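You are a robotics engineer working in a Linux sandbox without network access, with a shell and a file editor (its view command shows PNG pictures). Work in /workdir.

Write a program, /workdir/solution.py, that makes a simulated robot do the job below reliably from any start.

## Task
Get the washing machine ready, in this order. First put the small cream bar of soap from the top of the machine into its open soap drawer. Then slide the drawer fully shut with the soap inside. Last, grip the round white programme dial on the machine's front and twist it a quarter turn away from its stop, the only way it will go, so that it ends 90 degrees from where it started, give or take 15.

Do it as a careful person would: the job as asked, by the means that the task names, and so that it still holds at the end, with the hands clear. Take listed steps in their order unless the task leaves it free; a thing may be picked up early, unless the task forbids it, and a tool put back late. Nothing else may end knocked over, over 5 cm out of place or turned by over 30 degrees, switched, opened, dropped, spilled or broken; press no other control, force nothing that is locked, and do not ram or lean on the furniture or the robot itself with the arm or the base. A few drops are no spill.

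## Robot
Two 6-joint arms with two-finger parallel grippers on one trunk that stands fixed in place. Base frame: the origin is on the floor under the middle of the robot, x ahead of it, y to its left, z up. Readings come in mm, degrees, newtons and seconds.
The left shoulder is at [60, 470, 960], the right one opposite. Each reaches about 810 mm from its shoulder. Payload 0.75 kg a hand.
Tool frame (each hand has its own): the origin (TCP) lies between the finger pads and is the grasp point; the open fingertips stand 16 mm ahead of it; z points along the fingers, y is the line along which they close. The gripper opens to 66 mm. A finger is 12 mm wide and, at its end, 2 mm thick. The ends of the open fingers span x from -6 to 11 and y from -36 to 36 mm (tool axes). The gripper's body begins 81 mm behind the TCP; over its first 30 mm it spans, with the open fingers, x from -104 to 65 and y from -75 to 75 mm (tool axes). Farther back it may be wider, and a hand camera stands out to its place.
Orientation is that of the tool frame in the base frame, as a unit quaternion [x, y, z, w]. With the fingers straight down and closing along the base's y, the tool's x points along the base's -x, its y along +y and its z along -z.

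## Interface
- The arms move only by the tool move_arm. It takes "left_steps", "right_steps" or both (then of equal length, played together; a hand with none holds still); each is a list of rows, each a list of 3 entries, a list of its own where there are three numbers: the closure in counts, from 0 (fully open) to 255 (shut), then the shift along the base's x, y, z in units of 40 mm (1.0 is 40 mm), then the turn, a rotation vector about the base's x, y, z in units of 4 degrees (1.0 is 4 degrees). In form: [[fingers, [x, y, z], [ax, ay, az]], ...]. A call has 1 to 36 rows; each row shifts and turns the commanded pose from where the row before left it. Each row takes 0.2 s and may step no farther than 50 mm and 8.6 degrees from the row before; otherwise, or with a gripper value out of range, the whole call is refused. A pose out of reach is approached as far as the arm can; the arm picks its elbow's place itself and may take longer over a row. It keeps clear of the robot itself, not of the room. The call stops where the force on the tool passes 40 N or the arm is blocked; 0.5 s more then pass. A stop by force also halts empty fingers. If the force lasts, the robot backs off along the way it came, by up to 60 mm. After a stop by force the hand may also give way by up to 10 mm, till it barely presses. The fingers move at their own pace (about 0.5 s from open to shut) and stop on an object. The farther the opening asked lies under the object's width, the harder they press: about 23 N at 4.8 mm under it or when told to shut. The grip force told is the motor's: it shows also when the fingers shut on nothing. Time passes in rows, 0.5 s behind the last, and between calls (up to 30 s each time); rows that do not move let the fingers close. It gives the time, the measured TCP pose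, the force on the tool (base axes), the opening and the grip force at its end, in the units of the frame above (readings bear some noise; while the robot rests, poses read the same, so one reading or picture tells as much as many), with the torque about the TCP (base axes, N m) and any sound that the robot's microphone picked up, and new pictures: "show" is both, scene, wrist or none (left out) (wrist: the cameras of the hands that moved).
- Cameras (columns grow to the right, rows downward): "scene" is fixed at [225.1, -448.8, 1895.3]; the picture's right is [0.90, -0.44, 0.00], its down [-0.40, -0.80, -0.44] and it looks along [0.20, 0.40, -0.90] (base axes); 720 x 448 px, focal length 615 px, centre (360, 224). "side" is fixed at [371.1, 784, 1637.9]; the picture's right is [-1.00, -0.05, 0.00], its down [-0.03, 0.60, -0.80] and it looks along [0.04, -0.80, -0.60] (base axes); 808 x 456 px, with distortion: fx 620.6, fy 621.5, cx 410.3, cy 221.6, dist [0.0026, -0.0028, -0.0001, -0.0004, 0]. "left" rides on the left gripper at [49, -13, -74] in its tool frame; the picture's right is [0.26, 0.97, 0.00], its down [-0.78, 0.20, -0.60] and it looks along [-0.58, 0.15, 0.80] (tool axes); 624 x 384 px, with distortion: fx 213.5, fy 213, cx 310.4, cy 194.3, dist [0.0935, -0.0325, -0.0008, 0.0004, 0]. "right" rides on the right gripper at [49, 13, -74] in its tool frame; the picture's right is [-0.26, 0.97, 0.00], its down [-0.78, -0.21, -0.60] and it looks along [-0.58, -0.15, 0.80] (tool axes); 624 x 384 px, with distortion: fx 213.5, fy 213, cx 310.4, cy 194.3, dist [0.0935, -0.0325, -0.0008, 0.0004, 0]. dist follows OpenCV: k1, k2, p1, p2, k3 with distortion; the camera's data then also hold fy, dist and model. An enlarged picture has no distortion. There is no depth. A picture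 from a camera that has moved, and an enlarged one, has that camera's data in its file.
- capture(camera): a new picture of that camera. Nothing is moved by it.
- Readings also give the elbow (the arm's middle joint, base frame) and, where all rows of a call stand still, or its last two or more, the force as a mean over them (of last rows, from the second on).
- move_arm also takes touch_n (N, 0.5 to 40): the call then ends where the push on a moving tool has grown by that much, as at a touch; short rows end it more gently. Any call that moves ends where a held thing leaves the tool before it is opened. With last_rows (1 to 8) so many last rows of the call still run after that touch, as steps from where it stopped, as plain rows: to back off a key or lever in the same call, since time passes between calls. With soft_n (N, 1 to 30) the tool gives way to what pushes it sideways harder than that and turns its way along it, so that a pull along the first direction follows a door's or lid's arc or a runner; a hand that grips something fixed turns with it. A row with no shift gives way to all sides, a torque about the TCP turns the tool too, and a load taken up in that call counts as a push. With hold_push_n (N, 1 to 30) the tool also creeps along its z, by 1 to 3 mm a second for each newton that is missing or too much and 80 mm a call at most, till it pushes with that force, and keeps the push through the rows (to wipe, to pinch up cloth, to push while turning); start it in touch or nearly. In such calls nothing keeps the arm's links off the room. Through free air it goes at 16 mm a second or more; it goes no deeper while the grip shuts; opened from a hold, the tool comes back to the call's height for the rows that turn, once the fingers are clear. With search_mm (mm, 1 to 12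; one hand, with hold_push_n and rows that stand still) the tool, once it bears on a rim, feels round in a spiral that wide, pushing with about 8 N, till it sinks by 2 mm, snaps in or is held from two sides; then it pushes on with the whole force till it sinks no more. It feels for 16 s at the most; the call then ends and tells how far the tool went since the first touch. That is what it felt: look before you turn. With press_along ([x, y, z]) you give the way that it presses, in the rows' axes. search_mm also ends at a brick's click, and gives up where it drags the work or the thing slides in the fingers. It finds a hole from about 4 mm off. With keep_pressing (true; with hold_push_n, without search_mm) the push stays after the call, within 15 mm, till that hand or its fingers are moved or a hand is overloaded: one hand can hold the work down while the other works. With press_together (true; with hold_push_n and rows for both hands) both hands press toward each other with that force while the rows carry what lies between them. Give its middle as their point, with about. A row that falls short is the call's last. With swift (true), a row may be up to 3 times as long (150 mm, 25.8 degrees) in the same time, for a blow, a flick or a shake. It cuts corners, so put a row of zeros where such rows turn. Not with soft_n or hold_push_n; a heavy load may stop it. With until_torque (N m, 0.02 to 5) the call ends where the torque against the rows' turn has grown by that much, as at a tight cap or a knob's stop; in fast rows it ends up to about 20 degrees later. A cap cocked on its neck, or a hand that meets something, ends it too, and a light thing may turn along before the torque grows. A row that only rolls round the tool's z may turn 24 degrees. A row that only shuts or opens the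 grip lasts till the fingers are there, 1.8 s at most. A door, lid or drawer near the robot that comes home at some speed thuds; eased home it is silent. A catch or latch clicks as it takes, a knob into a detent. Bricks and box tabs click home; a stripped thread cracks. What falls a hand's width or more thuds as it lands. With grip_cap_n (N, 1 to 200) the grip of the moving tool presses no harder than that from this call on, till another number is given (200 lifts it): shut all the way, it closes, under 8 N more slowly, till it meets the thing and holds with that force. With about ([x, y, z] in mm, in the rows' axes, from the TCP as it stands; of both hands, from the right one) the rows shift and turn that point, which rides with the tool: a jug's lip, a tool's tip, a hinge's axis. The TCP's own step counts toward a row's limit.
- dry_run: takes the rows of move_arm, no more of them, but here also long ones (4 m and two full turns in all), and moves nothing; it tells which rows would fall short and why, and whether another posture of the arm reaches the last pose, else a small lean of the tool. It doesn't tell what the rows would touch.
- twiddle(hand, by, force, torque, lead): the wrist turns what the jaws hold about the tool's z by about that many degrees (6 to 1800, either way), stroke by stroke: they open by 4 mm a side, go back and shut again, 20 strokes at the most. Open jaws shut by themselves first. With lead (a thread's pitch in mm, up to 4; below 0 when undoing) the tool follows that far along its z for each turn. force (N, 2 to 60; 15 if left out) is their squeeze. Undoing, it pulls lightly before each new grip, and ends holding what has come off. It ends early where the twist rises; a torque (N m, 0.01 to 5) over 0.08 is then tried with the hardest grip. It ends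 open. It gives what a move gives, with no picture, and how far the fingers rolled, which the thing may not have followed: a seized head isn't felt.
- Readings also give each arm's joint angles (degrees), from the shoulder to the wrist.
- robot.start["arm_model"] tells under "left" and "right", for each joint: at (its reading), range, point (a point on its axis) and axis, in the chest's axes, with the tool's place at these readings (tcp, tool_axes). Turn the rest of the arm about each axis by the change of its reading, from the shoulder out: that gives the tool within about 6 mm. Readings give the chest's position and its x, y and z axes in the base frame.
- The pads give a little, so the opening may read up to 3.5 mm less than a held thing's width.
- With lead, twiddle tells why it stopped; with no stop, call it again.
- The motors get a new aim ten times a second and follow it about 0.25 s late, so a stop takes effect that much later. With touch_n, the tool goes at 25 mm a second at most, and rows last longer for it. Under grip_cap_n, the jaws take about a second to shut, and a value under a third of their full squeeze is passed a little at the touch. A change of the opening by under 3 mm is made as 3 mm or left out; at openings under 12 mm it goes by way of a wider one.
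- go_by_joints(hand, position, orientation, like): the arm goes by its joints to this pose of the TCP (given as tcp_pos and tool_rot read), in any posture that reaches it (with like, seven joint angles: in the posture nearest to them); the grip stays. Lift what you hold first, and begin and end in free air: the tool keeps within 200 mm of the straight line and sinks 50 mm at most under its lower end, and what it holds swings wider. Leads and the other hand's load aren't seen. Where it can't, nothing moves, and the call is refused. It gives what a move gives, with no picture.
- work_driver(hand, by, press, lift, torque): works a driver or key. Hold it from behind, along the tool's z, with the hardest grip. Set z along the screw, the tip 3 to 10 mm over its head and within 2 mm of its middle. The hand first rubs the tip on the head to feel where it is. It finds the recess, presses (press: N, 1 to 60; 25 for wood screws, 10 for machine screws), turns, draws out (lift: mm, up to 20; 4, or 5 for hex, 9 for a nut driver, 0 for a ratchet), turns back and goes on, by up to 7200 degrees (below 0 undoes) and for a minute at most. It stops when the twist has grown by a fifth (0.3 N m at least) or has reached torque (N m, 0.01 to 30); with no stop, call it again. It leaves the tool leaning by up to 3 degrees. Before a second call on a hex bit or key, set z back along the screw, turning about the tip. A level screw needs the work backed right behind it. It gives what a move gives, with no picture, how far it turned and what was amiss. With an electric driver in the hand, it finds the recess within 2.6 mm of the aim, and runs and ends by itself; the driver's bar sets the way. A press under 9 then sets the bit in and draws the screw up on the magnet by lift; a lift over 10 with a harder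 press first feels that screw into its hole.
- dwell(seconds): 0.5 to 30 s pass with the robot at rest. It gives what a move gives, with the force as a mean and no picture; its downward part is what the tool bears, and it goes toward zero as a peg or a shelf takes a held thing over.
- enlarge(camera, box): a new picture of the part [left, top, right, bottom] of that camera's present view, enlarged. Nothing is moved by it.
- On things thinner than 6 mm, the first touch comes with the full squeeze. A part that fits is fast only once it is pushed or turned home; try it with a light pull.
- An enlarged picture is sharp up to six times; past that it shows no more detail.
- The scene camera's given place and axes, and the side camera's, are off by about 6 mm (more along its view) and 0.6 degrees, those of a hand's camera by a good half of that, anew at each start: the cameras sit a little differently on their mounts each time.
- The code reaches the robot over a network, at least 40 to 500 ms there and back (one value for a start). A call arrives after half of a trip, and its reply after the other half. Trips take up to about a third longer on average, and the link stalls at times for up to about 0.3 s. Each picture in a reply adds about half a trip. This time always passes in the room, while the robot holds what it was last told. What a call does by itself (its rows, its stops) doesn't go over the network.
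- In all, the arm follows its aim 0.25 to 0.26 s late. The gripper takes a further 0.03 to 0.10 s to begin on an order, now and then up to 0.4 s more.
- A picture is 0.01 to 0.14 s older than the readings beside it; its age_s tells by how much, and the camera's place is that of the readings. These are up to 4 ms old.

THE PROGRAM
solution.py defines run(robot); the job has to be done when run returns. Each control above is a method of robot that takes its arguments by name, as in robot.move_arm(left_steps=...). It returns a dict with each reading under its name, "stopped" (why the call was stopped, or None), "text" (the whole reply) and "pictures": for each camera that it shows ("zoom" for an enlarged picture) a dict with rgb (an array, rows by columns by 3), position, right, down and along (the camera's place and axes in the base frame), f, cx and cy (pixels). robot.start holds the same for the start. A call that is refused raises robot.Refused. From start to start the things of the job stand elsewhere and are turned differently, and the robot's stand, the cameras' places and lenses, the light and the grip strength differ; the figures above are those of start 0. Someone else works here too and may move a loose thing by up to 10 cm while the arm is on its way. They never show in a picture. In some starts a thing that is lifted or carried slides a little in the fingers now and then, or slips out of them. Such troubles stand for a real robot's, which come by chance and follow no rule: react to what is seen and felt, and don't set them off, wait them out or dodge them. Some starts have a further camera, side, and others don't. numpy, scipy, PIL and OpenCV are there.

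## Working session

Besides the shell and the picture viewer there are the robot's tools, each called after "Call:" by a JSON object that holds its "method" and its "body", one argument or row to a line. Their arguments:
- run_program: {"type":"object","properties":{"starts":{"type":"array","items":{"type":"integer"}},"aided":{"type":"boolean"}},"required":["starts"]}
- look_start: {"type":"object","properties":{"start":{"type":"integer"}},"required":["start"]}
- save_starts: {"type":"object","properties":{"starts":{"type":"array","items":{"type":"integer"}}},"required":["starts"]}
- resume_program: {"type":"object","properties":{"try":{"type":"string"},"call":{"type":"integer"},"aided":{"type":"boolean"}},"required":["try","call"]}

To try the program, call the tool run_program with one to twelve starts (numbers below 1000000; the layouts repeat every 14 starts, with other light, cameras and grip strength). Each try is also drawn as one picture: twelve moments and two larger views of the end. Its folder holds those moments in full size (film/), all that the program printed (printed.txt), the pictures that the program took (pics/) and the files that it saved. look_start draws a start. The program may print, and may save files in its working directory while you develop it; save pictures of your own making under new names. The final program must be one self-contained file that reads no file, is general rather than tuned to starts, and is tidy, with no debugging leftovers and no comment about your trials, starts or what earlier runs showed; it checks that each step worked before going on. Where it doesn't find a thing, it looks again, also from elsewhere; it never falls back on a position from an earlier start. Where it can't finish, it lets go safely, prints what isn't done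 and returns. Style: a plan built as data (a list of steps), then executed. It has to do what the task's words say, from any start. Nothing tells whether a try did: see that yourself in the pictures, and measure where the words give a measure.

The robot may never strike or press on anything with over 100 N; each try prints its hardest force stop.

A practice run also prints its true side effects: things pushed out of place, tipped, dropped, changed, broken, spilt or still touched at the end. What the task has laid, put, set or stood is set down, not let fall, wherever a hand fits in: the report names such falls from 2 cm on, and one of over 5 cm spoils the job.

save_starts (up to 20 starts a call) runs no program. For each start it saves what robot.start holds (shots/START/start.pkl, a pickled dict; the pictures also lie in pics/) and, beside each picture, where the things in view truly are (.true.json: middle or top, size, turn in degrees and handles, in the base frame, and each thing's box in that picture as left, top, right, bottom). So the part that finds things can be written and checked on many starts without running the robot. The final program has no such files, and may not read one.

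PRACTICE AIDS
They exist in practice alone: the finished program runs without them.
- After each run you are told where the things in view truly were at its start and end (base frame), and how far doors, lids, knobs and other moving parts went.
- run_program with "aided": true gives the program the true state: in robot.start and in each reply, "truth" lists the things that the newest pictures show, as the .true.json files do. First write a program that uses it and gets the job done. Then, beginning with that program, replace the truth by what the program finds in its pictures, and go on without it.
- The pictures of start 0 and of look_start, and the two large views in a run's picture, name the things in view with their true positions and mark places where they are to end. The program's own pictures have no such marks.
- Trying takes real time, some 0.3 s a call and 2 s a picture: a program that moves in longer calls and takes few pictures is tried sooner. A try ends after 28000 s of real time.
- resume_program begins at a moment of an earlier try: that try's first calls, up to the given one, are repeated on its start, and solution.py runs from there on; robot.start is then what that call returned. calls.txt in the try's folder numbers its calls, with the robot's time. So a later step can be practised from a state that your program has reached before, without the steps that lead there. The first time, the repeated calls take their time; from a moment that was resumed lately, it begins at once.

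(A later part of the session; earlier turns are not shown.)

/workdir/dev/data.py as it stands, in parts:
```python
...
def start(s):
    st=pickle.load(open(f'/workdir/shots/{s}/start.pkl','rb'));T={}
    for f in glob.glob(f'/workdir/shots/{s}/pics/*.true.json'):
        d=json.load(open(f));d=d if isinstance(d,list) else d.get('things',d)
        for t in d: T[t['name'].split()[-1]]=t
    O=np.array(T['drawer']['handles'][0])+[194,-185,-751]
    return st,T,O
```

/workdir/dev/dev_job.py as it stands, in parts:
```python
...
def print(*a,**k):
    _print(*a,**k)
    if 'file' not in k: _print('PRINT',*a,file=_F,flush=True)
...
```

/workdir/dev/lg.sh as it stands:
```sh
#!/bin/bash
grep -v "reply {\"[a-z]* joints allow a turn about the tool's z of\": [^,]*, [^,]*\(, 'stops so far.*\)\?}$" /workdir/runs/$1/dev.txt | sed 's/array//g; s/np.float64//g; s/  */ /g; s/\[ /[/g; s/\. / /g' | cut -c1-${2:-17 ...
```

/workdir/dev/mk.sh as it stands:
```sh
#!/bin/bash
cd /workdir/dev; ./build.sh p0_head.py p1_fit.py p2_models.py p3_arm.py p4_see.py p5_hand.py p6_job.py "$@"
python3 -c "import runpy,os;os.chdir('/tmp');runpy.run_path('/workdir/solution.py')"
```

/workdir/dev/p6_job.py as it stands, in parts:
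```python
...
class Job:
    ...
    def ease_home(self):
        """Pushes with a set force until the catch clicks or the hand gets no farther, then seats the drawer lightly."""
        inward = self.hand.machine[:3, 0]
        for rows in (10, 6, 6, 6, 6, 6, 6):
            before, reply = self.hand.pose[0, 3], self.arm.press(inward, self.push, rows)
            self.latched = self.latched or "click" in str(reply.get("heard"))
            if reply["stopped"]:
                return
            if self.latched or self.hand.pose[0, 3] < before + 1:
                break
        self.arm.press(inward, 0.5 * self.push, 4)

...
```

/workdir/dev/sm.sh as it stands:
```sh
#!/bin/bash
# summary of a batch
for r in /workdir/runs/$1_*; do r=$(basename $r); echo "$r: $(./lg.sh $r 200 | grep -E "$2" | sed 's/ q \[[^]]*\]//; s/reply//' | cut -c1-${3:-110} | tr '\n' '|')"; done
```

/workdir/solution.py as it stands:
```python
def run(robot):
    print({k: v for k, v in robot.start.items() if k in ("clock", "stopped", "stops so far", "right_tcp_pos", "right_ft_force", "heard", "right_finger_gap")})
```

```bash
cd /workdir; cp dev/final_022.py solution.py; tail -n 2 runs/02[5-8]_*/printed.txt; cd dev; ./sm.sh 021 "press|heard" 75 | sed 's/tcp//g' | cut -c1-520
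```

```text
==> runs/025_start1006/printed.txt <==
{'stopped': None, 'clock': 95.7, 'right_tcp_pos': [484.1, -77.5, 797.3], 'right_ft_force': [-8.7, -9.1, 6.0], 'right_finger_gap': 0.0}

==> runs/026_start1006/printed.txt <==
{'stopped': None, 'clock': 98.4, 'right_tcp_pos': [501.0, -78.2, 798.2], 'right_ft_force': [-12.3, -12.4, 6.3], 'right_finger_gap': 0.0}

==> runs/027_start1006/printed.txt <==
{'stopped': None, 'clock': 100.3, 'right_tcp_pos': [510.3, -78.8, 798.9], 'right_ft_force': [-11.4, -12.3, 6.4], 'right_finger_gap': 0.0}

==> runs/028_start1006/printed.txt <==
{'stopped': 'stopped in row 5 (right hand): the force on the tool passed its limit at 40 N (the readings are from after the stop); the commanded pose is now the measured one', 'clock': 101.9, 'right_tcp_pos': [512.2, -75.6, 798.5], 'right_ft_force': [-0.4, -1.2, 0.6], 'right_finger_gap': 0.0, 'heard': 'click', 'stops so far': '1, the hardest at 40 N'}
021_start103:  press 6.0  [445.2 -21.8 803.7] F [-11.3 -15.1 7.6] t 92.0| press 6.0  [453.8 -21.7 803.8] F [-11.5 -15.8 6.7] t 93.7|  {'heard': 'click'}| press 6.0  [461.1 -21 803.9] F [-19.3 -20.2 10.6] t 95.5| press 3.0  [461.1 -20.7 803.8] F [-9.7 -9 5 ] t 96.8|  {'heard': 'click, click'}| drive [-19.6 1.9 777.8] err [3.5 -1.8 -0.6] 1.9 deg F [12 1 5.] st 367 t 1|
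021_start105:  press 6.0  [497.4 -28.4 800.2] F [-11.9 -12.1 5.8] t 96.2| press 6.0  [505.8 -28.5 800 ] F [-11.6 -12.9 5.9] t 98.2| press 6.0  [514.2 -28.7 800.2] F [-12.2 -12.6 5.7] t 100.0|  {'heard': 'click'}| press 6.0  [520 -27.5 799.5] F [-18.1 -14.3 9 ] t 102.0| press 3.0  [519.9 -27.4 799.4] F [-7.7 -3.3 6.8] t 103.5|  {'heard': 'click, click'}| drive [-20.1 -1.9 778 ] err [-2.1 2.7 -2.2] 2.7 deg F [-2 -2 6.] st 401 t |
021_start107:  press 6.0  [505.5 -23.6 800.5] F [-12.4 -12.7 6.9] t 143.6|  {'heard': 'click'}| press 6.0  [515.1 -24.8 800.7] F [-16.6 -17.1 9 ] t 145.5| press 3.0  [515.2 -24.8 800.7] F [-11.8 -9.3 7 ] t 147.0|  {'heard': 'click, click'}| drive [-19.9 1.5 774.5] err [-6.5 1.3 -0.8] 2.5 deg F [-22 -15 17.] st 410|
021_start113:  press 6.0  [449 -27.1 800.4] F [-9.7 -11.6 8.5] t 124.8| press 6.0  [456.7 -27.1 800.6] F [-10.7 -12.8 6.7] t 126.8|  {'heard': 'click'}| press 6.0  [465.9 -27.7 801 ] F [-10.5 -13.7 6.5] t 128.7| press 3.0  [466.1 -27.5 800.9] F [-12.6 -13 7.7] t 130.2|  {'heard': 'click, click'}| drive [-20.1 1.5 774.8] err [-2.5 -0.3 0.4] 1.4 deg F [-13 -12 15.] st 373|
021_start115:  press 6.0  [494 -19.5 802.1] F [-11.8 -13.1 6 ] t 102.0| press 6.0  [502.6 -19.4 802 ] F [-12.6 -14 6.2] t 104.1|  {'heard': 'click'}| press 6.0  [509.5 -18.7 802.3] F [-20.3 -18.3 9.6] t 106.1| press 3.0  [509.4 -18.3 802.1] F [-5.4 -4.5 5 ] t 107.8|  {'heard': 'click, click'}| drive [-19.5 0.4 777.8] err [1.7 -2.3 -1.5] 2.5 deg F [6 -1 6.] st 393 t 1|
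021_start119:  press 6.0  [507.9 -27.8 803.3] F [-11.3 -12.9 5.3] t 102.1| press 6.0  [518.2 -28 803.5] F [-10.8 -12.2 6.4] t 104.1|  {'heard': 'click'}| press 6.0  [519.9 -25 803 ] F [-9.7 -7.7 6.5] t 106.1| press 3.0  [519.8 -24.7 802.5] F [-14.1 -10.5 7 ] t 107.7|  {'heard': 'click, click'}| drive [-20.4 2.5 773.3] err [-1.5 -0.9 3 ] 1.9 deg F [-19 -14 17.] st 407 |
021_start122:  press 6.0  [497.4 -25.1 801.6] F [-12.7 -12.7 5.8] t 101.7| press 6.0  [505.3 -25.2 801.6] F [-12.4 -13.4 6.2] t 103.7|  {'heard': 'click'}| press 6.0  [514.5 -25.2 802.9] F [-12.8 -15.7 6.7] t 105.6| press 3.0  [514.7 -24.9 802.7] F [-11.7 -9 9.2] t 107.0|  {'heard': 'click, click'}| drive [-21.1 2.4 776.4] err [-1.7 1.4 1.6] 3.0 deg F [-4 -4 10.] st 399 t |
021_start127:  press 6.0  [449.9 -23.3 800.8] F [-11.2 -13 6.3] t 114.0| press 6.0  [457.7 -23.5 800.7] F [-11.2 -12.9 5.6] t 115.8|  {'heard': 'click'}| press 6.0  [466.2 -23.7 801.7] F [-13.8 -16.3 7.6] t 117.6| press 3.0  [466.2 -23.6 801.6] F [-11 -13.8 7.6] t 119.0|  {'heard': 'click, click'}| drive [-20.4 2.2 775 ] err [-2.8 0.4 1.1] 1.7 deg F [-14 -11 15.] st 374 t|
021_start143:  press 6.0  [497.5 -26.1 798.6] F [-11.7 -12.9 5.7] t 103.7| press 6.0  [506.8 -26.2 798.7] F [-10.4 -12.8 5.5] t 105.6|  {'heard': 'click'}| press 6.0  [509.2 -24.8 798.5] F [-6.7 -1 5.7] t 107.5| press 3.0  [509.3 -24.4 798.3] F [-21.2 -17.7 10.6] t 109.0|  {'heard': 'click, click'}| drive [-18.7 -2.6 779.7] err [1.4 -0.9 -3.4] 2.7 deg F [15 3 2.] st 390 t |
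021_start157:  press 6.0  [492.3 -21.8 796.6] F [-11.2 -13.3 6.1] t 106.8| press 6.0  [500.8 -21.7 796.7] F [-11.4 -13.3 6.5] t 109.0|  {'heard': 'click'}| press 6.0  [509.4 -21.5 797.6] F [-15.7 -15.5 8.7] t 111.2| press 3.0  [509.4 -21.2 797.5] F [-8.3 -7.3 7.5] t 113.0|  {'heard': 'click, click'}| drive [-20.3 0.9 775.9] err [2.3 -4.2 0 ] 1.7 deg F [1 -5 7.] st 394 t 151|
021_start158:  press 6.0  [444 -22.1 800.2] F [-10.2 -11 7 ] t 95.5| press 6.0  [451.9 -22.1 800.2] F [-10.6 -12.2 6.9] t 97.3|  {'heard': 'click'}| press 6.0  [459.6 -22.3 800.3] F [-15.1 -17.3 7.8] t 99.1| press 3.0  [459.5 -22 800.2] F [-5.1 -3.7 5.4] t 100.5|  {'heard': 'click, click'}| drive [-20.4 -1.3 776.6] err [-3 1.2 -1.4] 2.6 deg F [3 -0 6.] st 373 t 13|
021_start159:  press 6.0  [439.7 -28.7 795.4] F [-10.3 -14.2 6.2] t 142.6| press 6.0  [448.9 -28.7 795.4] F [-11 -14.5 7.3] t 144.5| press 6.0  [458 -28.6 795.7] F [-10.6 -15 6.1] t 146.3|  {'heard': 'click'}| press 6.0  [460.8 -26.7 795.4] F [-11.7 -8.6 6.5] t 148.2| press 3.0  [460.8 -26.5 795.3] F [-14.8 -15 9.3] t 149.7|  {'heard': 'click, click'}| drive [-20.4 1.8 777.1] err [3.8 -1.9 1.5] 2.4 deg F [5 -6 10.] st 366 t 1|
```

```bash
cd /workdir; cat > solution.py <<'EOF'
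def run(robot):
    still = [255, [0, 0, 0], [0, 0, 0]]
    for k, rows in enumerate((10,) + (4,) * 10):
        r = robot.move_arm(right_steps=[still] * rows, hold_push_n=6, press_along=[1, 0, 0])
        print(rows, r["clock"], r["right_tcp_pos"], r["right_ft_force"], r.get("heard"), r["stopped"])
        if r.get("heard"):
            break
    r = robot.move_arm(right_steps=[still] * 4, hold_push_n=3, press_along=[1, 0, 0])
    print("seat", r["clock"], r["right_tcp_pos"], r["right_ft_force"], r.get("heard"), r["stopped"])
EOF
```

```text
(no output)
```

Call:
{"method": "resume_program", "body": {
  "try": "022_start1006",
  "call": 42
}}

```text
start 1006: the program ran to its end; ended at 103 s after 4 calls; force stops 0; side effects: washer drawer is still touched; picture: runs/029_start1006/film.png
truly, at the start (base frame, mm): guest soap middle [619.0, -231.0, 860.0], turned 90.0 degrees; washing machine soap drawer middle [437.0, -34.0, 770.0], slid to 170.0 (shut 0.0, open 200.0); washing machine program dial middle [516.0, -215.0, 776.0], turned to 0.0 degrees (shut 0.0, open 315.0); washing machine power button middle [524.0, -370.0, 760.0], slid to -0.0 (shut 0.0, open 2.0); washing powder cup middle [685.0, -7.0, 905.0], turned -90.0 degrees; washing machine start button middle [524.0, -475.0, 760.0], slid to -0.0 (shut 0.0, open 2.0)
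truly, at the end (base frame, mm): guest soap middle [613.0, 9.0, 751.0], turned -3.0 degrees; washing machine soap drawer middle [607.0, -34.0, 770.0], slid to -0.0 (shut 0.0, open 200.0); washing machine program dial middle [516.0, -215.0, 776.0], turned to 0.0 degrees (shut 0.0, open 315.0); washing powder cup middle [685.0, -7.0, 905.0], turned -90.0 degrees; washing machine door middle [523.0, -222.0, 442.0], turned to 0.0 degrees (shut 0.0, open 130.0)
truly, parts that move: washing machine soap drawer slides from 0 (shut) to 200 (open) mm: 170 at the start, -0 to 170 on the way, -0 at the end; washing machine program dial turns from 0 (shut) to 315 (open) degrees: 0 at the start, 0 to 0 on the way, 0 at the end; washing machine power button slides from 0 (shut) to 2 (open) mm: -0 at the start, -0 to -0 on the way, -0 at the end; washing machine start button slides from 0 (shut) to 2 (open) mm: -0 at the start, -0 to -0 on the way, -0 at the end; washing machine door turns from 0 (shut) to 130 (open) degrees: 0 at the start, 0 to 0 on the way, 0 at the end
10 98.4 [501.3, -78.1, 798.4] [-12.4, -11.1, 8.2] None None
4 99.9 [506.8, -78.2, 798.5] [-12.2, -11.5, 6.6] None None
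4 101.4 [513.0, -78.6, 798.6] [-17.8, -14.9, 9.6] click None
seat 102.9 [513.1, -78.5, 798.5] [-11.6, -8.9, 6.8] None None
```

```bash
cd /workdir; cp dev/final_022.py solution.py
```

```text
(no output)
```

```bash
cd /workdir/dev; python3 - <<'EOF'
s=open('p6_job.py').read()
a='''        for rows in (10, 6, 6, 6, 6, 6, 6):
'''
b='''        for rows in [10] + [3] * 14:
'''
assert s.count(a)==1
s=s.replace(a,b)
a='''"""Pushes with a set force until the catch clicks or the hand gets no farther, then seats the drawer lightly."""'''
b='''"""Pushes in short goes until the catch clicks or the hand gets no farther, then seats the drawer lightly."""'''
assert s.count(a)==1
s=s.replace(a,b)
open('p6_job.py','w').write(s)
EOF
./mk.sh; diff final_022.py ../solution.py
```

```text
1209c1209
<         """Pushes with a set force until the catch clicks or the hand gets no farther, then seats the drawer lightly."""
---
>         """Pushes in short goes until the catch clicks or the hand gets no farther, then seats the drawer lightly."""
1211c1211
<         for rows in (10, 6, 6, 6, 6, 6, 6):
---
>         for rows in [10] + [3] * 14:
```

Call:
{"method": "run_program", "body": {
  "starts": [2012,2013,2014,2015,2016,2017,2018,2019,2020,2021,2022,2023]
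}}

```text
start 2012: the program ran to its end; ended at 186 s after 88 calls; force stops 0; side effects: none; picture: runs/030_start2012/film.png
truly, at the start (base frame, mm): guest soap middle [612.0, -296.0, 860.0], turned 39.0 degrees; washing machine soap drawer middle [437.0, 15.0, 770.0], slid to 170.0 (shut 0.0, open 200.0); washing machine program dial middle [516.0, -165.0, 776.0], turned to 0.0 degrees (shut 0.0, open 315.0); washing powder cup middle [556.0, 10.0, 905.0], turned -90.0 degrees; washing machine power button middle [524.0, -320.0, 760.0], slid to -0.0 (shut 0.0, open 2.0); washing machine start button middle [524.0, -425.0, 760.0], slid to -0.0 (shut 0.0, open 2.0)
truly, at the end (base frame, mm): guest soap middle [615.0, 60.0, 751.0], turned 1.0 degrees; washing machine soap drawer middle [607.0, 15.0, 770.0], slid to -0.0 (shut 0.0, open 200.0); washing machine program dial middle [516.0, -165.0, 776.0], turned to 90.2 degrees (shut 0.0, open 315.0); washing machine power button middle [524.0, -320.0, 760.0], slid to -0.0 (shut 0.0, open 2.0); washing powder cup middle [556.0, 10.0, 905.0], turned -90.0 degrees; washing machine start button middle [524.0, -425.0, 760.0], slid to -0.0 (shut 0.0, open 2.0)
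truly, parts that move: washing machine soap drawer slides from 0 (shut) to 200 (open) mm: 170 at the start, -0 to 170 on the way, -0 at the end; washing machine program dial turns from 0 (shut) to 315 (open) degrees: 0 at the start, 0 to 91.4 on the way, 90.2 at the end; washing machine power button slides from 0 (shut) to 2 (open) mm: -0 at the start, -0 to -0 on the way, -0 at the end; washing machine start button slides from 0 (shut) to 2 (open) mm: -0 at the start, -0 to -0 on the way, -0 at the end; washing machine door turns from 0 (shut) to 130 (open) degrees: 0 at the start, 0 to 0 on the way, 0 at the end
take the soap: the soap is no longer seen where it lay
The soap is in the drawer, the drawer is shut and the dial is turned.

start 2013: the program ran to its end; ended at 169 s after 69 calls; force stops 0; side effects: none; picture: runs/030_start2013/film.png
truly, at the start (base frame, mm): guest soap middle [609.0, -338.0, 860.0], turned 165.0 degrees; washing machine soap drawer middle [387.0, -34.0, 770.0], slid to 170.0 (shut 0.0, open 200.0); washing machine program dial middle [466.0, -215.0, 776.0], turned to 0.0 degrees (shut 0.0, open 315.0); washing powder cup middle [635.0, -122.0, 905.0], turned -90.0 degrees
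truly, at the end (base frame, mm): guest soap middle [566.0, 8.0, 751.0], turned 1.0 degrees; washing machine soap drawer middle [557.0, -34.0, 770.0], slid to -0.0 (shut 0.0, open 200.0); washing machine program dial middle [466.0, -215.0, 776.0], turned to 89.3 degrees (shut 0.0, open 315.0); washing machine power button middle [474.0, -370.0, 760.0], slid to -0.0 (shut 0.0, open 2.0); washing machine start button middle [474.0, -475.0, 760.0], slid to -0.0 (shut 0.0, open 2.0); washing powder cup middle [635.0, -122.0, 905.0], turned -90.0 degrees
truly, parts that move: washing machine soap drawer slides from 0 (shut) to 200 (open) mm: 170 at the start, -0 to 170 on the way, -0 at the end; washing machine program dial turns from 0 (shut) to 315 (open) degrees: 0 at the start, 0 to 93.3 on the way, 89.3 at the end; washing machine power button slides from 0 (shut) to 2 (open) mm: -0 at the start, -0 to -0 on the way, -0 at the end; washing machine start button slides from 0 (shut) to 2 (open) mm: -0 at the start, -0 to -0 on the way, -0 at the end; washing machine door turns from 0 (shut) to 130 (open) degrees: 0 at the start, 0 to 0 on the way, 0 at the end
The soap is in the drawer, the drawer is shut and the dial is turned.

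start 2014: the program ran to its end; ended at 159 s after 74 calls; force stops 1, the hardest at 40 N; side effects: none; picture: runs/030_start2014/film.png
truly, at the start (base frame, mm): guest soap middle [619.0, -231.0, 860.0], turned 90.0 degrees; washing machine soap drawer middle [437.0, -34.0, 770.0], slid to 170.0 (shut 0.0, open 200.0); washing machine program dial middle [516.0, -215.0, 776.0], turned to 0.0 degrees (shut 0.0, open 315.0); washing machine power button middle [524.0, -370.0, 760.0], slid to -0.0 (shut 0.0, open 2.0); washing powder cup middle [685.0, -7.0, 905.0], turned -90.0 degrees; washing machine start button middle [524.0, -475.0, 760.0], slid to -0.0 (shut 0.0, open 2.0)
truly, at the end (base frame, mm): guest soap middle [616.0, 9.0, 751.0], turned 8.0 degrees; washing machine soap drawer middle [607.0, -34.0, 770.0], slid to -0.0 (shut 0.0, open 200.0); washing machine program dial middle [516.0, -215.0, 776.0], turned to 89.5 degrees (shut 0.0, open 315.0); washing machine power button middle [524.0, -370.0, 760.0], slid to -0.0 (shut 0.0, open 2.0); washing machine start button middle [524.0, -475.0, 760.0], slid to -0.0 (shut 0.0, open 2.0); washing powder cup middle [685.0, -7.0, 905.0], turned -90.0 degrees
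truly, parts that move: washing machine soap drawer slides from 0 (shut) to 200 (open) mm: 170 at the start, -0 to 170 on the way, -0 at the end; washing machine program dial turns from 0 (shut) to 315 (open) degrees: 0 at the start, 0 to 92.5 on the way, 89.5 at the end; washing machine power button slides from 0 (shut) to 2 (open) mm: -0 at the start, -0 to -0 on the way, -0 at the end; washing machine start button slides from 0 (shut) to 2 (open) mm: -0 at the start, -0 to -0 on the way, -0 at the end; washing machine door turns from 0 (shut) to 130 (open) degrees: 0 at the start, 0 to 0 on the way, 0 at the end
take the soap: the soap is no longer seen where it lay
The soap is in the drawer, the drawer is shut and the dial is turned.

start 2015: the program ran to its end; ended at 238 s after 101 calls; force stops 0; side effects: none; picture: runs/030_start2015/film.png
truly, at the start (base frame, mm): guest soap middle [614.0, -126.0, 860.0], turned 158.0 degrees; washing machine soap drawer middle [437.0, 16.0, 770.0], slid to 170.0 (shut 0.0, open 200.0); washing machine program dial middle [516.0, -165.0, 776.0], turned to 0.0 degrees (shut 0.0, open 315.0); washing machine power button middle [524.0, -320.0, 760.0], slid to -0.0 (shut 0.0, open 2.0); washing powder cup middle [584.0, 10.0, 905.0], turned -90.0 degrees; washing machine start button middle [524.0, -425.0, 760.0], slid to -0.0 (shut 0.0, open 2.0)
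truly, at the end (base frame, mm): guest soap middle [614.0, 58.0, 751.0], turned -5.0 degrees; washing machine soap drawer middle [607.0, 16.0, 770.0], slid to -0.0 (shut 0.0, open 200.0); washing machine program dial middle [516.0, -165.0, 776.0], turned to 90.7 degrees (shut 0.0, open 315.0); washing machine power button middle [524.0, -320.0, 760.0], slid to -0.0 (shut 0.0, open 2.0); washing powder cup middle [584.0, 10.0, 905.0], turned -90.0 degrees; washing machine start button middle [524.0, -425.0, 760.0], slid to -0.0 (shut 0.0, open 2.0)
truly, parts that move: washing machine soap drawer slides from 0 (shut) to 200 (open) mm: 170 at the start, -0 to 170 on the way, -0 at the end; washing machine program dial turns from 0 (shut) to 315 (open) degrees: 0 at the start, 0 to 90.7 on the way, 90.7 at the end; washing machine power button slides from 0 (shut) to 2 (open) mm: -0 at the start, -0 to -0 on the way, -0 at the end; washing machine start button slides from 0 (shut) to 2 (open) mm: -0 at the start, -0 to -0 on the way, -0 at the end; washing machine door turns from 0 (shut) to 130 (open) degrees: 0 at the start, 0 to 0 on the way, 0 at the end
take the soap: the soap slipped out of the fingers
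take the soap: the soap is no longer seen where it lay
The soap is in the drawer, the drawer is shut and the dial is turned.

start 2016: the program ran to its end; ended at 164 s after 67 calls; force stops 0; side effects: none; picture: runs/030_start2016/film.png
truly, at the start (base frame, mm): guest soap middle [683.0, -202.0, 860.0], turned 152.0 degrees; washing machine soap drawer middle [437.0, 16.0, 770.0], slid to 170.0 (shut 0.0, open 200.0); washing machine program dial middle [516.0, -165.0, 776.0], turned to 0.0 degrees (shut 0.0, open 315.0); washing powder cup middle [685.0, 52.0, 905.0], turned -90.0 degrees; washing machine power button middle [524.0, -320.0, 760.0], slid to -0.0 (shut 0.0, open 2.0)
truly, at the end (base frame, mm): guest soap middle [618.0, 58.0, 751.0], turned -2.0 degrees; washing machine soap drawer middle [607.0, 16.0, 770.0], slid to -0.0 (shut 0.0, open 200.0); washing machine program dial middle [516.0, -165.0, 776.0], turned to 90.0 degrees (shut 0.0, open 315.0); washing machine power button middle [524.0, -320.0, 760.0], slid to -0.0 (shut 0.0, open 2.0); washing machine start button middle [524.0, -425.0, 760.0], slid to -0.0 (shut 0.0, open 2.0); washing powder cup middle [685.0, 52.0, 905.0], turned -90.0 degrees
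truly, parts that move: washing machine soap drawer slides from 0 (shut) to 200 (open) mm: 170 at the start, -0 to 170 on the way, -0 at the end; washing machine program dial turns from 0 (shut) to 315 (open) degrees: 0 at the start, 0 to 90 on the way, 90 at the end; washing machine power button slides from 0 (shut) to 2 (open) mm: -0 at the start, -0 to -0 on the way, -0 at the end; washing machine start button slides from 0 (shut) to 2 (open) mm: -0 at the start, -0 to -0 on the way, -0 at the end; washing machine door turns from 0 (shut) to 130 (open) degrees: 0 at the start, 0 to 0 on the way, 0 at the end
The soap is in the drawer, the drawer is shut and the dial is turned.

start 2017: the program ran to its end; ended at 178 s after 91 calls; force stops 0; side effects: none; picture: runs/030_start2017/film.png
truly, at the start (base frame, mm): guest soap middle [726.0, -195.0, 860.0], turned 82.0 degrees; washing machine soap drawer middle [387.0, 16.0, 770.0], slid to 170.0 (shut 0.0, open 200.0); washing machine program dial middle [466.0, -165.0, 776.0], turned to 0.0 degrees (shut 0.0, open 315.0); washing powder cup middle [635.0, 81.0, 905.0], turned -90.0 degrees
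truly, at the end (base frame, mm): guest soap middle [566.0, 57.0, 751.0], turned -2.0 degrees; washing machine soap drawer middle [557.0, 16.0, 770.0], slid to -0.0 (shut 0.0, open 200.0); washing machine program dial middle [466.0, -165.0, 776.0], turned to 90.6 degrees (shut 0.0, open 315.0); washing machine power button middle [474.0, -320.0, 760.0], slid to -0.0 (shut 0.0, open 2.0); washing machine start button middle [474.0, -425.0, 760.0], slid to -0.0 (shut 0.0, open 2.0); washing powder cup middle [635.0, 81.0, 905.0], turned -90.0 degrees
truly, parts that move: washing machine soap drawer slides from 0 (shut) to 200 (open) mm: 170 at the start, -0 to 170 on the way, -0 at the end; washing machine program dial turns from 0 (shut) to 315 (open) degrees: 0 at the start, 0 to 90.6 on the way, 90.6 at the end; washing machine power button slides from 0 (shut) to 2 (open) mm: -0 at the start, -0 to -0 on the way, -0 at the end; washing machine start button slides from 0 (shut) to 2 (open) mm: -0 at the start, -0 to -0 on the way, -0 at the end; washing machine door turns from 0 (shut) to 130 (open) degrees: 0 at the start, 0 to 0 on the way, 0 at the end
take the soap: the soap is no longer seen where it lay
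The soap is in the drawer, the drawer is shut and the dial is turned.

start 2018: the program ran to its end; ended at 162 s after 68 calls; force stops 1, the hardest at 40 N; side effects: none; picture: runs/030_start2018/film.png
truly, at the start (base frame, mm): guest soap middle [661.0, -287.0, 860.0], turned 44.0 degrees; washing machine soap drawer middle [487.0, -35.0, 770.0], slid to 170.0 (shut 0.0, open 200.0); washing machine program dial middle [566.0, -215.0, 776.0], turned to 0.0 degrees (shut 0.0, open 315.0); washing powder cup middle [735.0, 5.0, 905.0], turned -90.0 degrees
truly, at the end (base frame, mm): guest soap middle [668.0, 8.0, 751.0], turned 3.0 degrees; washing machine soap drawer middle [657.0, -35.0, 770.0], slid to -0.0 (shut 0.0, open 200.0); washing machine program dial middle [566.0, -215.0, 776.0], turned to 90.0 degrees (shut 0.0, open 315.0); washing machine power button middle [574.0, -370.0, 760.0], slid to -0.0 (shut 0.0, open 2.0); washing machine start button middle [574.0, -475.0, 760.0], slid to -0.0 (shut 0.0, open 2.0); washing powder cup middle [735.0, 5.0, 905.0], turned -90.0 degrees
truly, parts that move: washing machine soap drawer slides from 0 (shut) to 200 (open) mm: 170 at the start, -0 to 170 on the way, -0 at the end; washing machine program dial turns from 0 (shut) to 315 (open) degrees: 0 at the start, 0 to 91.6 on the way, 90 at the end; washing machine power button slides from 0 (shut) to 2 (open) mm: -0 at the start, -0 to -0 on the way, -0 at the end; washing machine start button slides from 0 (shut) to 2 (open) mm: -0 at the start, -0 to -0 on the way, -0 at the end; washing machine door turns from 0 (shut) to 130 (open) degrees: 0 at the start, 0 to 0 on the way, 0 at the end
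The soap is in the drawer, the drawer is shut and the dial is turned.

start 2019: the program ran to its end; ended at 174 s after 79 calls; force stops 0; side effects: none; picture: runs/030_start2019/film.png
truly, at the start (base frame, mm): guest soap middle [636.0, -283.0, 860.0], turned 120.0 degrees; washing machine soap drawer middle [437.0, 16.0, 770.0], slid to 170.0 (shut 0.0, open 200.0); washing machine program dial middle [516.0, -165.0, 776.0], turned to 0.0 degrees (shut 0.0, open 315.0); washing powder cup middle [557.0, 10.0, 905.0], turned -90.0 degrees
truly, at the end (base frame, mm): guest soap middle [618.0, 59.0, 751.0], turned 2.0 degrees; washing machine soap drawer middle [607.0, 16.0, 770.0], slid to -0.0 (shut 0.0, open 200.0); washing machine program dial middle [516.0, -165.0, 776.0], turned to 89.3 degrees (shut 0.0, open 315.0); washing machine power button middle [524.0, -320.0, 760.0], slid to -0.0 (shut 0.0, open 2.0); washing powder cup middle [557.0, 10.0, 905.0], turned -90.0 degrees; washing machine start button middle [524.0, -425.0, 760.0], slid to -0.0 (shut 0.0, open 2.0)
truly, parts that move: washing machine soap drawer slides from 0 (shut) to 200 (open) mm: 170 at the start, -0 to 172.1 on the way, -0 at the end; washing machine program dial turns from 0 (shut) to 315 (open) degrees: 0 at the start, 0 to 93.7 on the way, 89.3 at the end; washing machine power button slides from 0 (shut) to 2 (open) mm: -0 at the start, -0 to -0 on the way, -0 at the end; washing machine start button slides from 0 (shut) to 2 (open) mm: -0 at the start, -0 to -0 on the way, -0 at the end; washing machine door turns from 0 (shut) to 130 (open) degrees: 0 at the start, 0 to 0 on the way, 0 at the end
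take the soap: the soap is no longer seen where it lay
The soap is in the drawer, the drawer is shut and the dial is turned.

start 2020: the program ran to its end; ended at 159 s after 71 calls; force stops 0; side effects: none; picture: runs/030_start2020/film.png
truly, at the start (base frame, mm): guest soap middle [590.0, -266.0, 860.0], turned 169.0 degrees; washing machine soap drawer middle [387.0, 16.0, 770.0], slid to 170.0 (shut 0.0, open 200.0); washing machine program dial middle [466.0, -165.0, 776.0], turned to 0.0 degrees (shut 0.0, open 315.0); washing powder cup middle [525.0, 10.0, 905.0], turned -90.0 degrees; washing machine power button middle [474.0, -320.0, 760.0], slid to -0.0 (shut 0.0, open 2.0)
truly, at the end (base frame, mm): guest soap middle [569.0, 58.0, 751.0], turned -1.0 degrees; washing machine soap drawer middle [557.0, 16.0, 770.0], slid to -0.0 (shut 0.0, open 200.0); washing machine program dial middle [466.0, -165.0, 776.0], turned to 89.9 degrees (shut 0.0, open 315.0); washing machine power button middle [474.0, -320.0, 760.0], slid to -0.0 (shut 0.0, open 2.0); washing powder cup middle [525.0, 10.0, 905.0], turned -90.0 degrees; washing machine start button middle [474.0, -425.0, 760.0], slid to -0.0 (shut 0.0, open 2.0)
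truly, parts that move: washing machine soap drawer slides from 0 (shut) to 200 (open) mm: 170 at the start, -0 to 170 on the way, -0 at the end; washing machine program dial turns from 0 (shut) to 315 (open) degrees: 0 at the start, 0 to 91.8 on the way, 89.9 at the end; washing machine power button slides from 0 (shut) to 2 (open) mm: -0 at the start, -0 to -0 on the way, -0 at the end; washing machine start button slides from 0 (shut) to 2 (open) mm: -0 at the start, -0 to -0 on the way, -0 at the end; washing machine door turns from 0 (shut) to 130 (open) degrees: 0 at the start, 0 to 0 on the way, 0 at the end
take the soap: the soap is no longer seen where it lay
The soap is in the drawer, the drawer is shut and the dial is turned.

start 2021: the program ran to its end; ended at 172 s after 76 calls; force stops 0; side effects: none; picture: runs/030_start2021/film.png
truly, at the start (base frame, mm): guest soap middle [644.0, -184.0, 860.0], turned -34.0 degrees; washing machine soap drawer middle [387.0, 15.0, 770.0], slid to 170.0 (shut 0.0, open 200.0); washing machine program dial middle [466.0, -165.0, 776.0], turned to 0.0 degrees (shut 0.0, open 315.0); washing machine power button middle [474.0, -320.0, 760.0], slid to -0.0 (shut 0.0, open 2.0); washing machine start button middle [474.0, -425.0, 760.0], slid to -0.0 (shut 0.0, open 2.0); washing powder cup middle [635.0, 72.0, 905.0], turned -90.0 degrees
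truly, at the end (base frame, mm): guest soap middle [567.0, 57.0, 751.0], turned -180.0 degrees; washing machine soap drawer middle [557.0, 15.0, 770.0], slid to -0.0 (shut 0.0, open 200.0); washing machine program dial middle [466.0, -165.0, 776.0], turned to 89.5 degrees (shut 0.0, open 315.0); washing machine power button middle [474.0, -320.0, 760.0], slid to -0.0 (shut 0.0, open 2.0); washing machine start button middle [474.0, -425.0, 760.0], slid to -0.0 (shut 0.0, open 2.0); washing powder cup middle [635.0, 72.0, 905.0], turned -90.0 degrees
truly, parts that move: washing machine soap drawer slides from 0 (shut) to 200 (open) mm: 170 at the start, -0 to 170 on the way, -0 at the end; washing machine program dial turns from 0 (shut) to 315 (open) degrees: 0 at the start, 0 to 92.6 on the way, 89.5 at the end; washing machine power button slides from 0 (shut) to 2 (open) mm: -0 at the start, -0 to -0 on the way, -0 at the end; washing machine start button slides from 0 (shut) to 2 (open) mm: -0 at the start, -0 to -0 on the way, -0 at the end; washing machine door turns from 0 (shut) to 130 (open) degrees: 0 at the start, 0 to 0 on the way, 0 at the end
take the soap: the soap is no longer seen where it lay
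The soap is in the drawer, the drawer is shut and the dial is turned.

start 2022: the program ran to its end; ended at 137 s after 64 calls; force stops 0; side effects: none; picture: runs/030_start2022/film.png
truly, at the start (base frame, mm): guest soap middle [571.0, -103.0, 860.0], turned -56.0 degrees; washing machine soap drawer middle [387.0, 16.0, 770.0], slid to 170.0 (shut 0.0, open 200.0); washing machine program dial middle [466.0, -165.0, 776.0], turned to 0.0 degrees (shut 0.0, open 315.0); washing powder cup middle [529.0, 10.0, 905.0], turned -90.0 degrees; washing machine power button middle [474.0, -320.0, 760.0], slid to -0.0 (shut 0.0, open 2.0); washing machine start button middle [474.0, -425.0, 760.0], slid to -0.0 (shut 0.0, open 2.0)
truly, at the end (base frame, mm): guest soap middle [567.0, 60.0, 751.0], turned 178.0 degrees; washing machine soap drawer middle [557.0, 16.0, 770.0], slid to -0.0 (shut 0.0, open 200.0); washing machine program dial middle [466.0, -165.0, 776.0], turned to 89.3 degrees (shut 0.0, open 315.0); washing machine power button middle [474.0, -320.0, 760.0], slid to -0.0 (shut 0.0, open 2.0); washing powder cup middle [529.0, 10.0, 905.0], turned -90.0 degrees; washing machine start button middle [474.0, -425.0, 760.0], slid to -0.0 (shut 0.0, open 2.0)
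truly, parts that move: washing machine soap drawer slides from 0 (shut) to 200 (open) mm: 170 at the start, -0 to 170 on the way, -0 at the end; washing machine program dial turns from 0 (shut) to 315 (open) degrees: 0 at the start, 0 to 94 on the way, 89.3 at the end; washing machine power button slides from 0 (shut) to 2 (open) mm: -0 at the start, -0 to -0 on the way, -0 at the end; washing machine start button slides from 0 (shut) to 2 (open) mm: -0 at the start, -0 to -0 on the way, -0 at the end; washing machine door turns from 0 (shut) to 130 (open) degrees: 0 at the start, 0 to 0 on the way, 0 at the end
The soap is in the drawer, the drawer is shut and the dial is turned.

start 2023: the program ran to its end; ended at 146 s after 69 calls; force stops 0; side effects: none; picture: runs/030_start2023/film.png
truly, at the start (base frame, mm): guest soap middle [705.0, -247.0, 860.0], turned -81.0 degrees; washing machine soap drawer middle [437.0, 16.0, 770.0], slid to 170.0 (shut 0.0, open 200.0); washing machine program dial middle [516.0, -165.0, 776.0], turned to 0.0 degrees (shut 0.0, open 315.0); washing machine power button middle [524.0, -320.0, 760.0], slid to -0.0 (shut 0.0, open 2.0); washing powder cup middle [685.0, 78.0, 905.0], turned -90.0 degrees
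truly, at the end (base frame, mm): guest soap middle [620.0, 57.0, 751.0], turned 180.0 degrees; washing machine soap drawer middle [607.0, 16.0, 770.0], slid to -0.0 (shut 0.0, open 200.0); washing machine program dial middle [516.0, -165.0, 776.0], turned to 90.7 degrees (shut 0.0, open 315.0); washing machine power button middle [524.0, -320.0, 760.0], slid to -0.0 (shut 0.0, open 2.0); washing machine start button middle [524.0, -425.0, 760.0], slid to -0.0 (shut 0.0, open 2.0); washing powder cup middle [685.0, 78.0, 905.0], turned -90.0 degrees
truly, parts that move: washing machine soap drawer slides from 0 (shut) to 200 (open) mm: 170 at the start, -0 to 170.7 on the way, -0 at the end; washing machine program dial turns from 0 (shut) to 315 (open) degrees: 0 at the start, 0 to 90.7 on the way, 90.7 at the end; washing machine power button slides from 0 (shut) to 2 (open) mm: -0 at the start, -0 to -0 on the way, -0 at the end; washing machine start button slides from 0 (shut) to 2 (open) mm: -0 at the start, -0 to -0 on the way, -0 at the end; washing machine door turns from 0 (shut) to 130 (open) degrees: 0 at the start, 0 to 0 on the way, 0 at the end
The soap is in the drawer, the drawer is shut and the dial is turned.
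```

```bash
cd /workdir; cp solution.py dev/final_030.py; for s in 2014 2018; do echo $s; awk '{printf "%s:%s%s ", $1,$2,substr($4,1,1)}' runs/030_start$s/calls.txt; echo; done; for s in 2012 2014 2015 2017 2019 2020 2021; do echo $s $(ls runs/030_start$s/pics/*.png | xargs -n1 basename | sed 's/.png//' | tr '\n' ' '); done
cat > solution.py <<'EOF'
def run(robot):
    print({k: v for k, v in robot.start.items() if k in ("clock", "stopped", "stops so far", "right_tcp_pos", "right_ft_force", "heard", "right_finger_gap")})
EOF
python3 - <<'EOF'
import glob,cv2,numpy as np
rows=[]
for s in (2012,2014,2015,2017,2019,2020,2021):
    fs=[f for f in sorted(glob.glob(f'runs/030_start{s}/pics/*_right.png')) if not f.endswith('000_right.png')][1:7]
    ims=[]
    for f in fs:
        im=cv2.resize(cv2.imread(f),(312,192),interpolation=cv2.INTER_AREA);cv2.putText(im,f'{s} {f[-13:-10]}',(3,13),0,.45,(255,0,0),1);ims.append(im)
    rows.append(np.hstack(ims))
cv2.imwrite('/tmp/m.png',np.vstack(rows))
EOF
```

```text
2014
1:4.5m 2:8.1m 3:8.2c 4:16.3m 5:16.4c 6:20.0m 7:20.1c 8:24.8m 9:24.9c 10:28.1m 11:28.2c 12:30.7m 13:33.1m 14:34.9m 15:35.0c 16:39.7m 17:39.8c 18:42.8m 19:44.0m 20:44.1c 21:47.0m 22:47.1c 23:49.3m 24:50.3m 25:51.9m 26:54.4m 27:60.4m 28:60.5c 29:61.3m 30:65.2m 31:65.3c 32:66.2m 33:68.8m 34:68.9c 35:69.7m 36:73.4m 37:74.6m 38:74.7c 39:75.6m 40:79.2m 41:81.0m 42:84.0m 43:85.6m 44:86.8m 45:86.9c 46:92.6m 47:92.7c 48:95.4m 49:97.0m 50:98.8m 51:104.4m 52:107.0m 53:108.2m 54:109.4m 55:110.9m 56:113.3m 57:114.9m 58:118.9m 59:119.0c 60:126.6m 61:126.6c 62:129.3m 63:130.5m 64:130.6c 65:132.9m 66:134.7m 67:136.1m 68:137.1m 69:146.0m 70:147.4m 71:149.2m 72:153.6m 73:153.7c 74:159.3m 
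2018
1:4.5m 2:6.1m 3:6.4c 4:15.4m 5:15.6c 6:19.2m 7:19.4c 8:25.8m 9:26.1c 10:29.1m 11:29.3c 12:33.1m 13:33.4c 14:35.9m 15:37.0m 16:38.8m 17:43.2m 18:49.4m 19:49.7c 20:50.8m 21:54.8m 22:55.1c 23:56.3m 24:59.4m 25:60.8m 26:61.0c 27:62.1m 28:65.8m 29:67.2m 30:67.5c 31:68.6m 32:72.5m 33:74.3m 34:77.5m 35:79.0m 36:80.4m 37:80.7c 38:86.7m 39:87.0c 40:89.8m 41:91.6m 42:93.8m 43:99.8m 44:102.6m 45:104.2m 46:106.8m 47:108.6m 48:113.4m 49:113.7c 50:121.3m 51:122.7m 52:123.0c 53:125.4m 54:125.7c 55:128.3m 56:130.3m 57:131.7m 58:133.3m 59:134.7m 60:136.1m 61:137.7m 62:138.8m 63:146.8m 64:148.5m 65:150.7m 66:155.3m 67:155.6c 68:161.8m 
2012 000_left 000_right 000_scene 000_side 004_scene 007_right 009_right 012_right 014_right 020_right 023_right 025_right 036_right 038_right 041_right 043_right 052_right 055_right 059_right 064_right 074_right 077_right 094_right 096_right 100_right 110_right
2014 000_left 000_right 000_scene 000_side 004_scene 007_right 009_right 012_right 014_right 019_right 022_right 025_right 028_right 036_right 039_right 043_right 048_right 057_right 060_right 076_right 079_right 082_right 093_right
2015 000_left 000_right 000_scene 000_side 004_scene 007_right 009_right 012_right 014_right 018_right 031_right 034_right 037_right 040_right 042_right 048_right 051_right 054_right 060_right 068_right 071_right 075_right 083_right 092_right 095_right 110_right 113_right 116_right 127_right
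2017 000_left 000_right 000_scene 000_side 004_scene 007_right 009_right 012_right 015_right 021_right 023_right 027_right 037_right 040_right 042_right 045_right 053_right 056_right 060_right 065_right 074_right 077_right 094_right 096_right 099_right 102_right 113_right
2019 000_left 000_right 000_scene 000_side 004_scene 007_right 009_right 010_scene 012_right 019_right 024_right 025_scene 028_right 030_right 033_right 041_right 045_right 048_right 052_right 061_right 064_right 082_right 085_right 088_right 100_right
2020 000_left 000_right 000_scene 000_side 004_scene 007_right 009_right 012_right 014_right 020_right 023_right 025_right 028_right 036_right 039_right 043_right 047_right 056_right 059_right 075_right 078_right 080_right 091_right
2021 000_left 000_right 000_scene 000_side 004_scene 007_right 009_right 012_right 014_right 020_right 023_right 025_right 029_right 037_right 040_right 044_right 048_right 057_right 060_right 078_right 081_right 084_right 096_right
```

View /tmp/m.png

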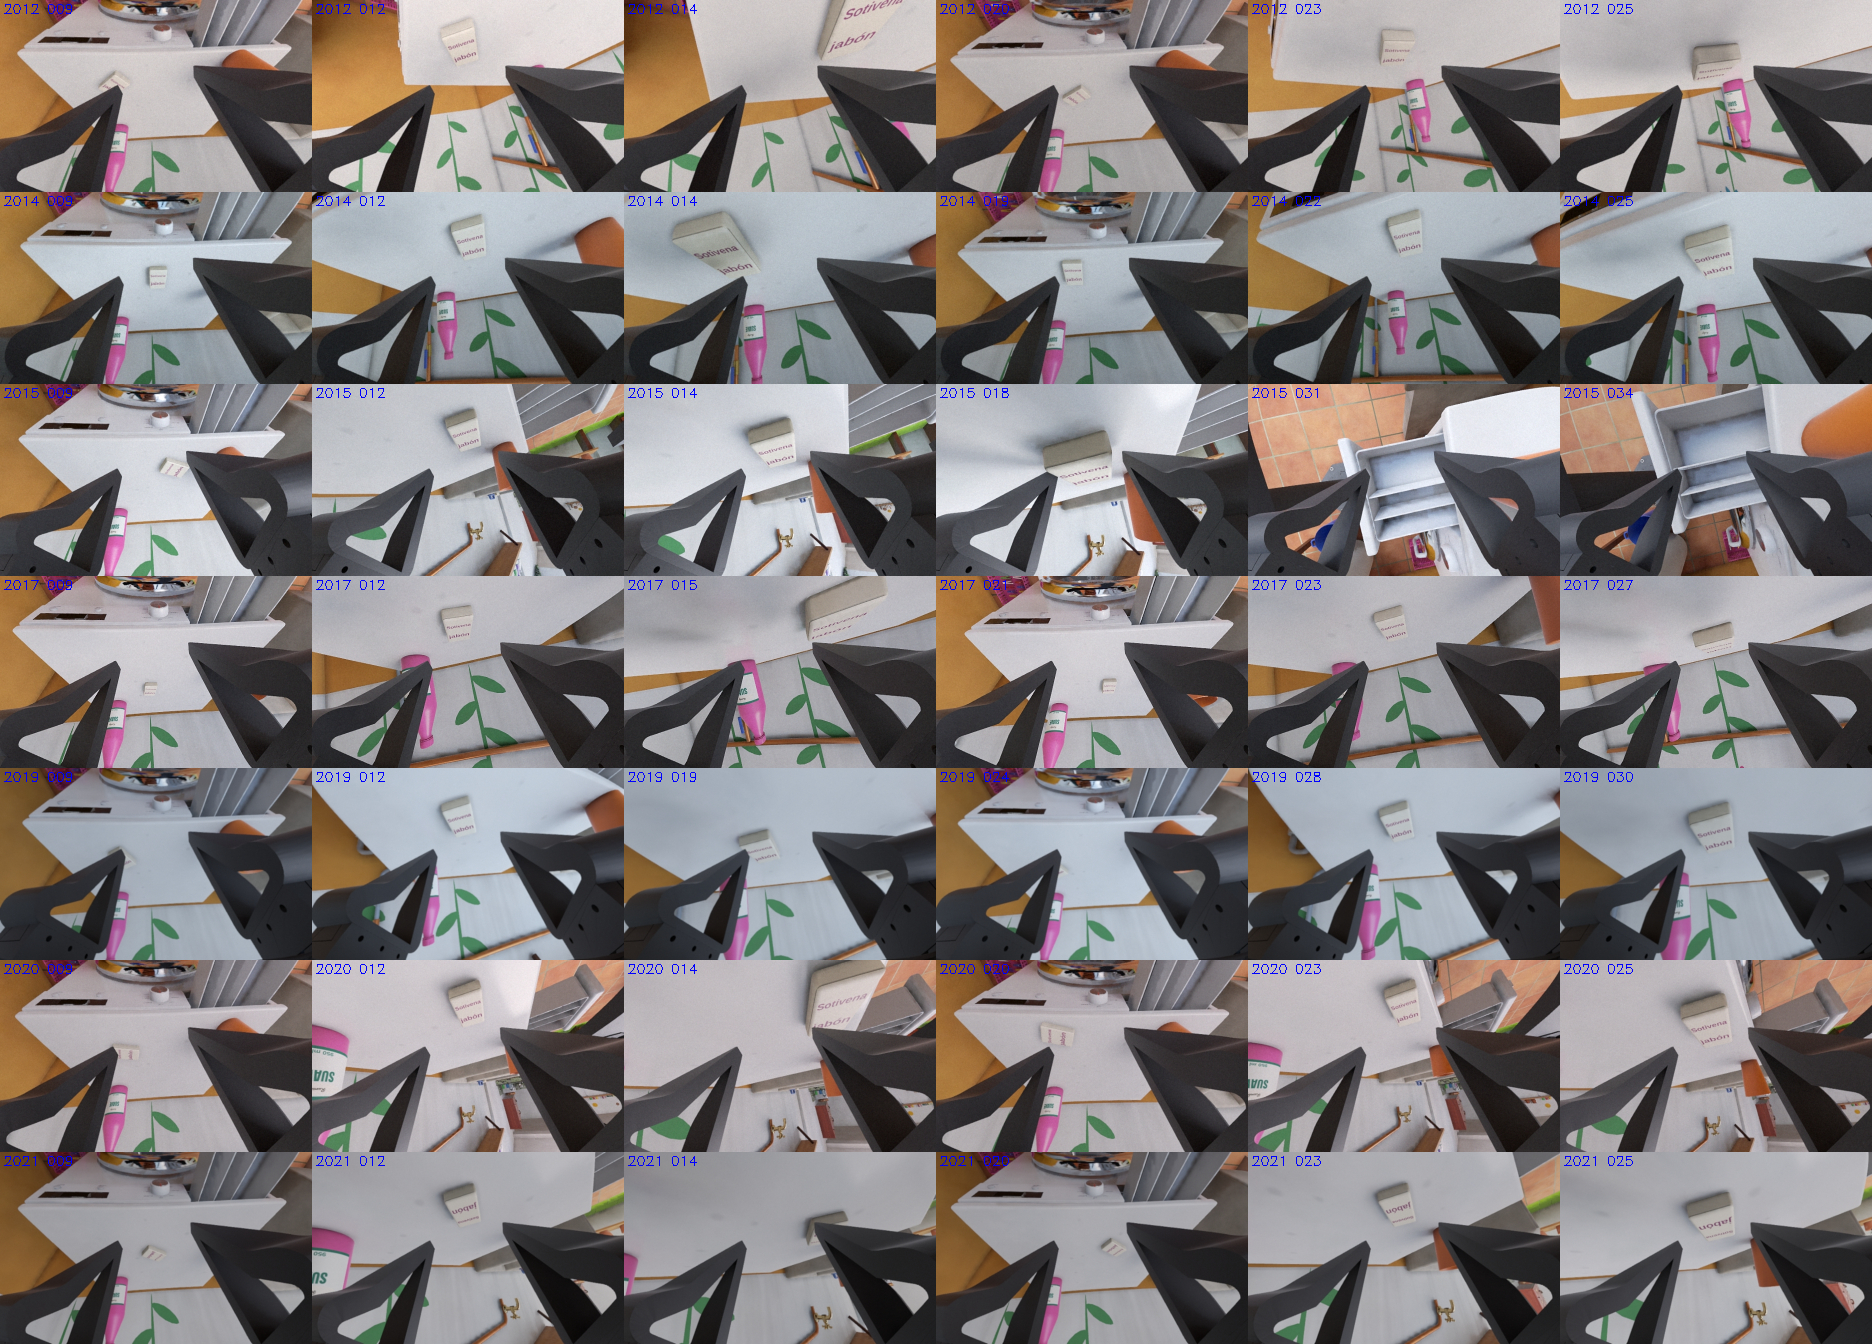

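Call:
{"method": "resume_program", "body": {
  "try": "030_start2014",
  "call": 55
}}

```text
start 2014: the program ran to its end; ended at 111 s after 0 calls; force stops 1, the hardest at 40 N; side effects: none; picture: runs/031_start2014/film.png
truly, at the start (base frame, mm): guest soap middle [619.0, -231.0, 860.0], turned 90.0 degrees; washing machine soap drawer middle [437.0, -34.0, 770.0], slid to 170.0 (shut 0.0, open 200.0); washing machine program dial middle [516.0, -215.0, 776.0], turned to 0.0 degrees (shut 0.0, open 315.0); washing machine power button middle [524.0, -370.0, 760.0], slid to -0.0 (shut 0.0, open 2.0); washing powder cup middle [685.0, -7.0, 905.0], turned -90.0 degrees; washing machine start button middle [524.0, -475.0, 760.0], slid to -0.0 (shut 0.0, open 2.0)
truly, at the end (base frame, mm): guest soap middle [616.0, 9.0, 751.0], turned 8.0 degrees; washing machine soap drawer middle [607.0, -34.0, 770.0], slid to -0.0 (shut 0.0, open 200.0); washing machine program dial middle [516.0, -215.0, 776.0], turned to 0.0 degrees (shut 0.0, open 315.0); washing powder cup middle [685.0, -7.0, 905.0], turned -90.0 degrees; washing machine power button middle [524.0, -370.0, 760.0], slid to -0.0 (shut 0.0, open 2.0); washing machine door middle [523.0, -222.0, 442.0], turned to 0.0 degrees (shut 0.0, open 130.0)
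truly, parts that move: washing machine soap drawer slides from 0 (shut) to 200 (open) mm: 170 at the start, -0 to 170 on the way, -0 at the end; washing machine program dial turns from 0 (shut) to 315 (open) degrees: 0 at the start, 0 to 0 on the way, 0 at the end; washing machine power button slides from 0 (shut) to 2 (open) mm: -0 at the start, -0 to -0 on the way, -0 at the end; washing machine start button slides from 0 (shut) to 2 (open) mm: -0 at the start, -0 to -0 on the way, -0 at the end; washing machine door turns from 0 (shut) to 130 (open) degrees: 0 at the start, 0 to 0 on the way, 0 at the end
{'stopped': 'stopped in row 3 (right hand): the force on the tool passed its limit at 40 N (the readings are from after the stop); the commanded pose is now the measured one', 'clock': 110.9, 'right_tcp_pos': [512.9, -76.2, 797.1], 'right_ft_force': [-0.1, -1.3, 0.4], 'right_finger_gap': 0.0, 'heard': 'click', 'stops so far': '1, the hardest at 40 N'}
```

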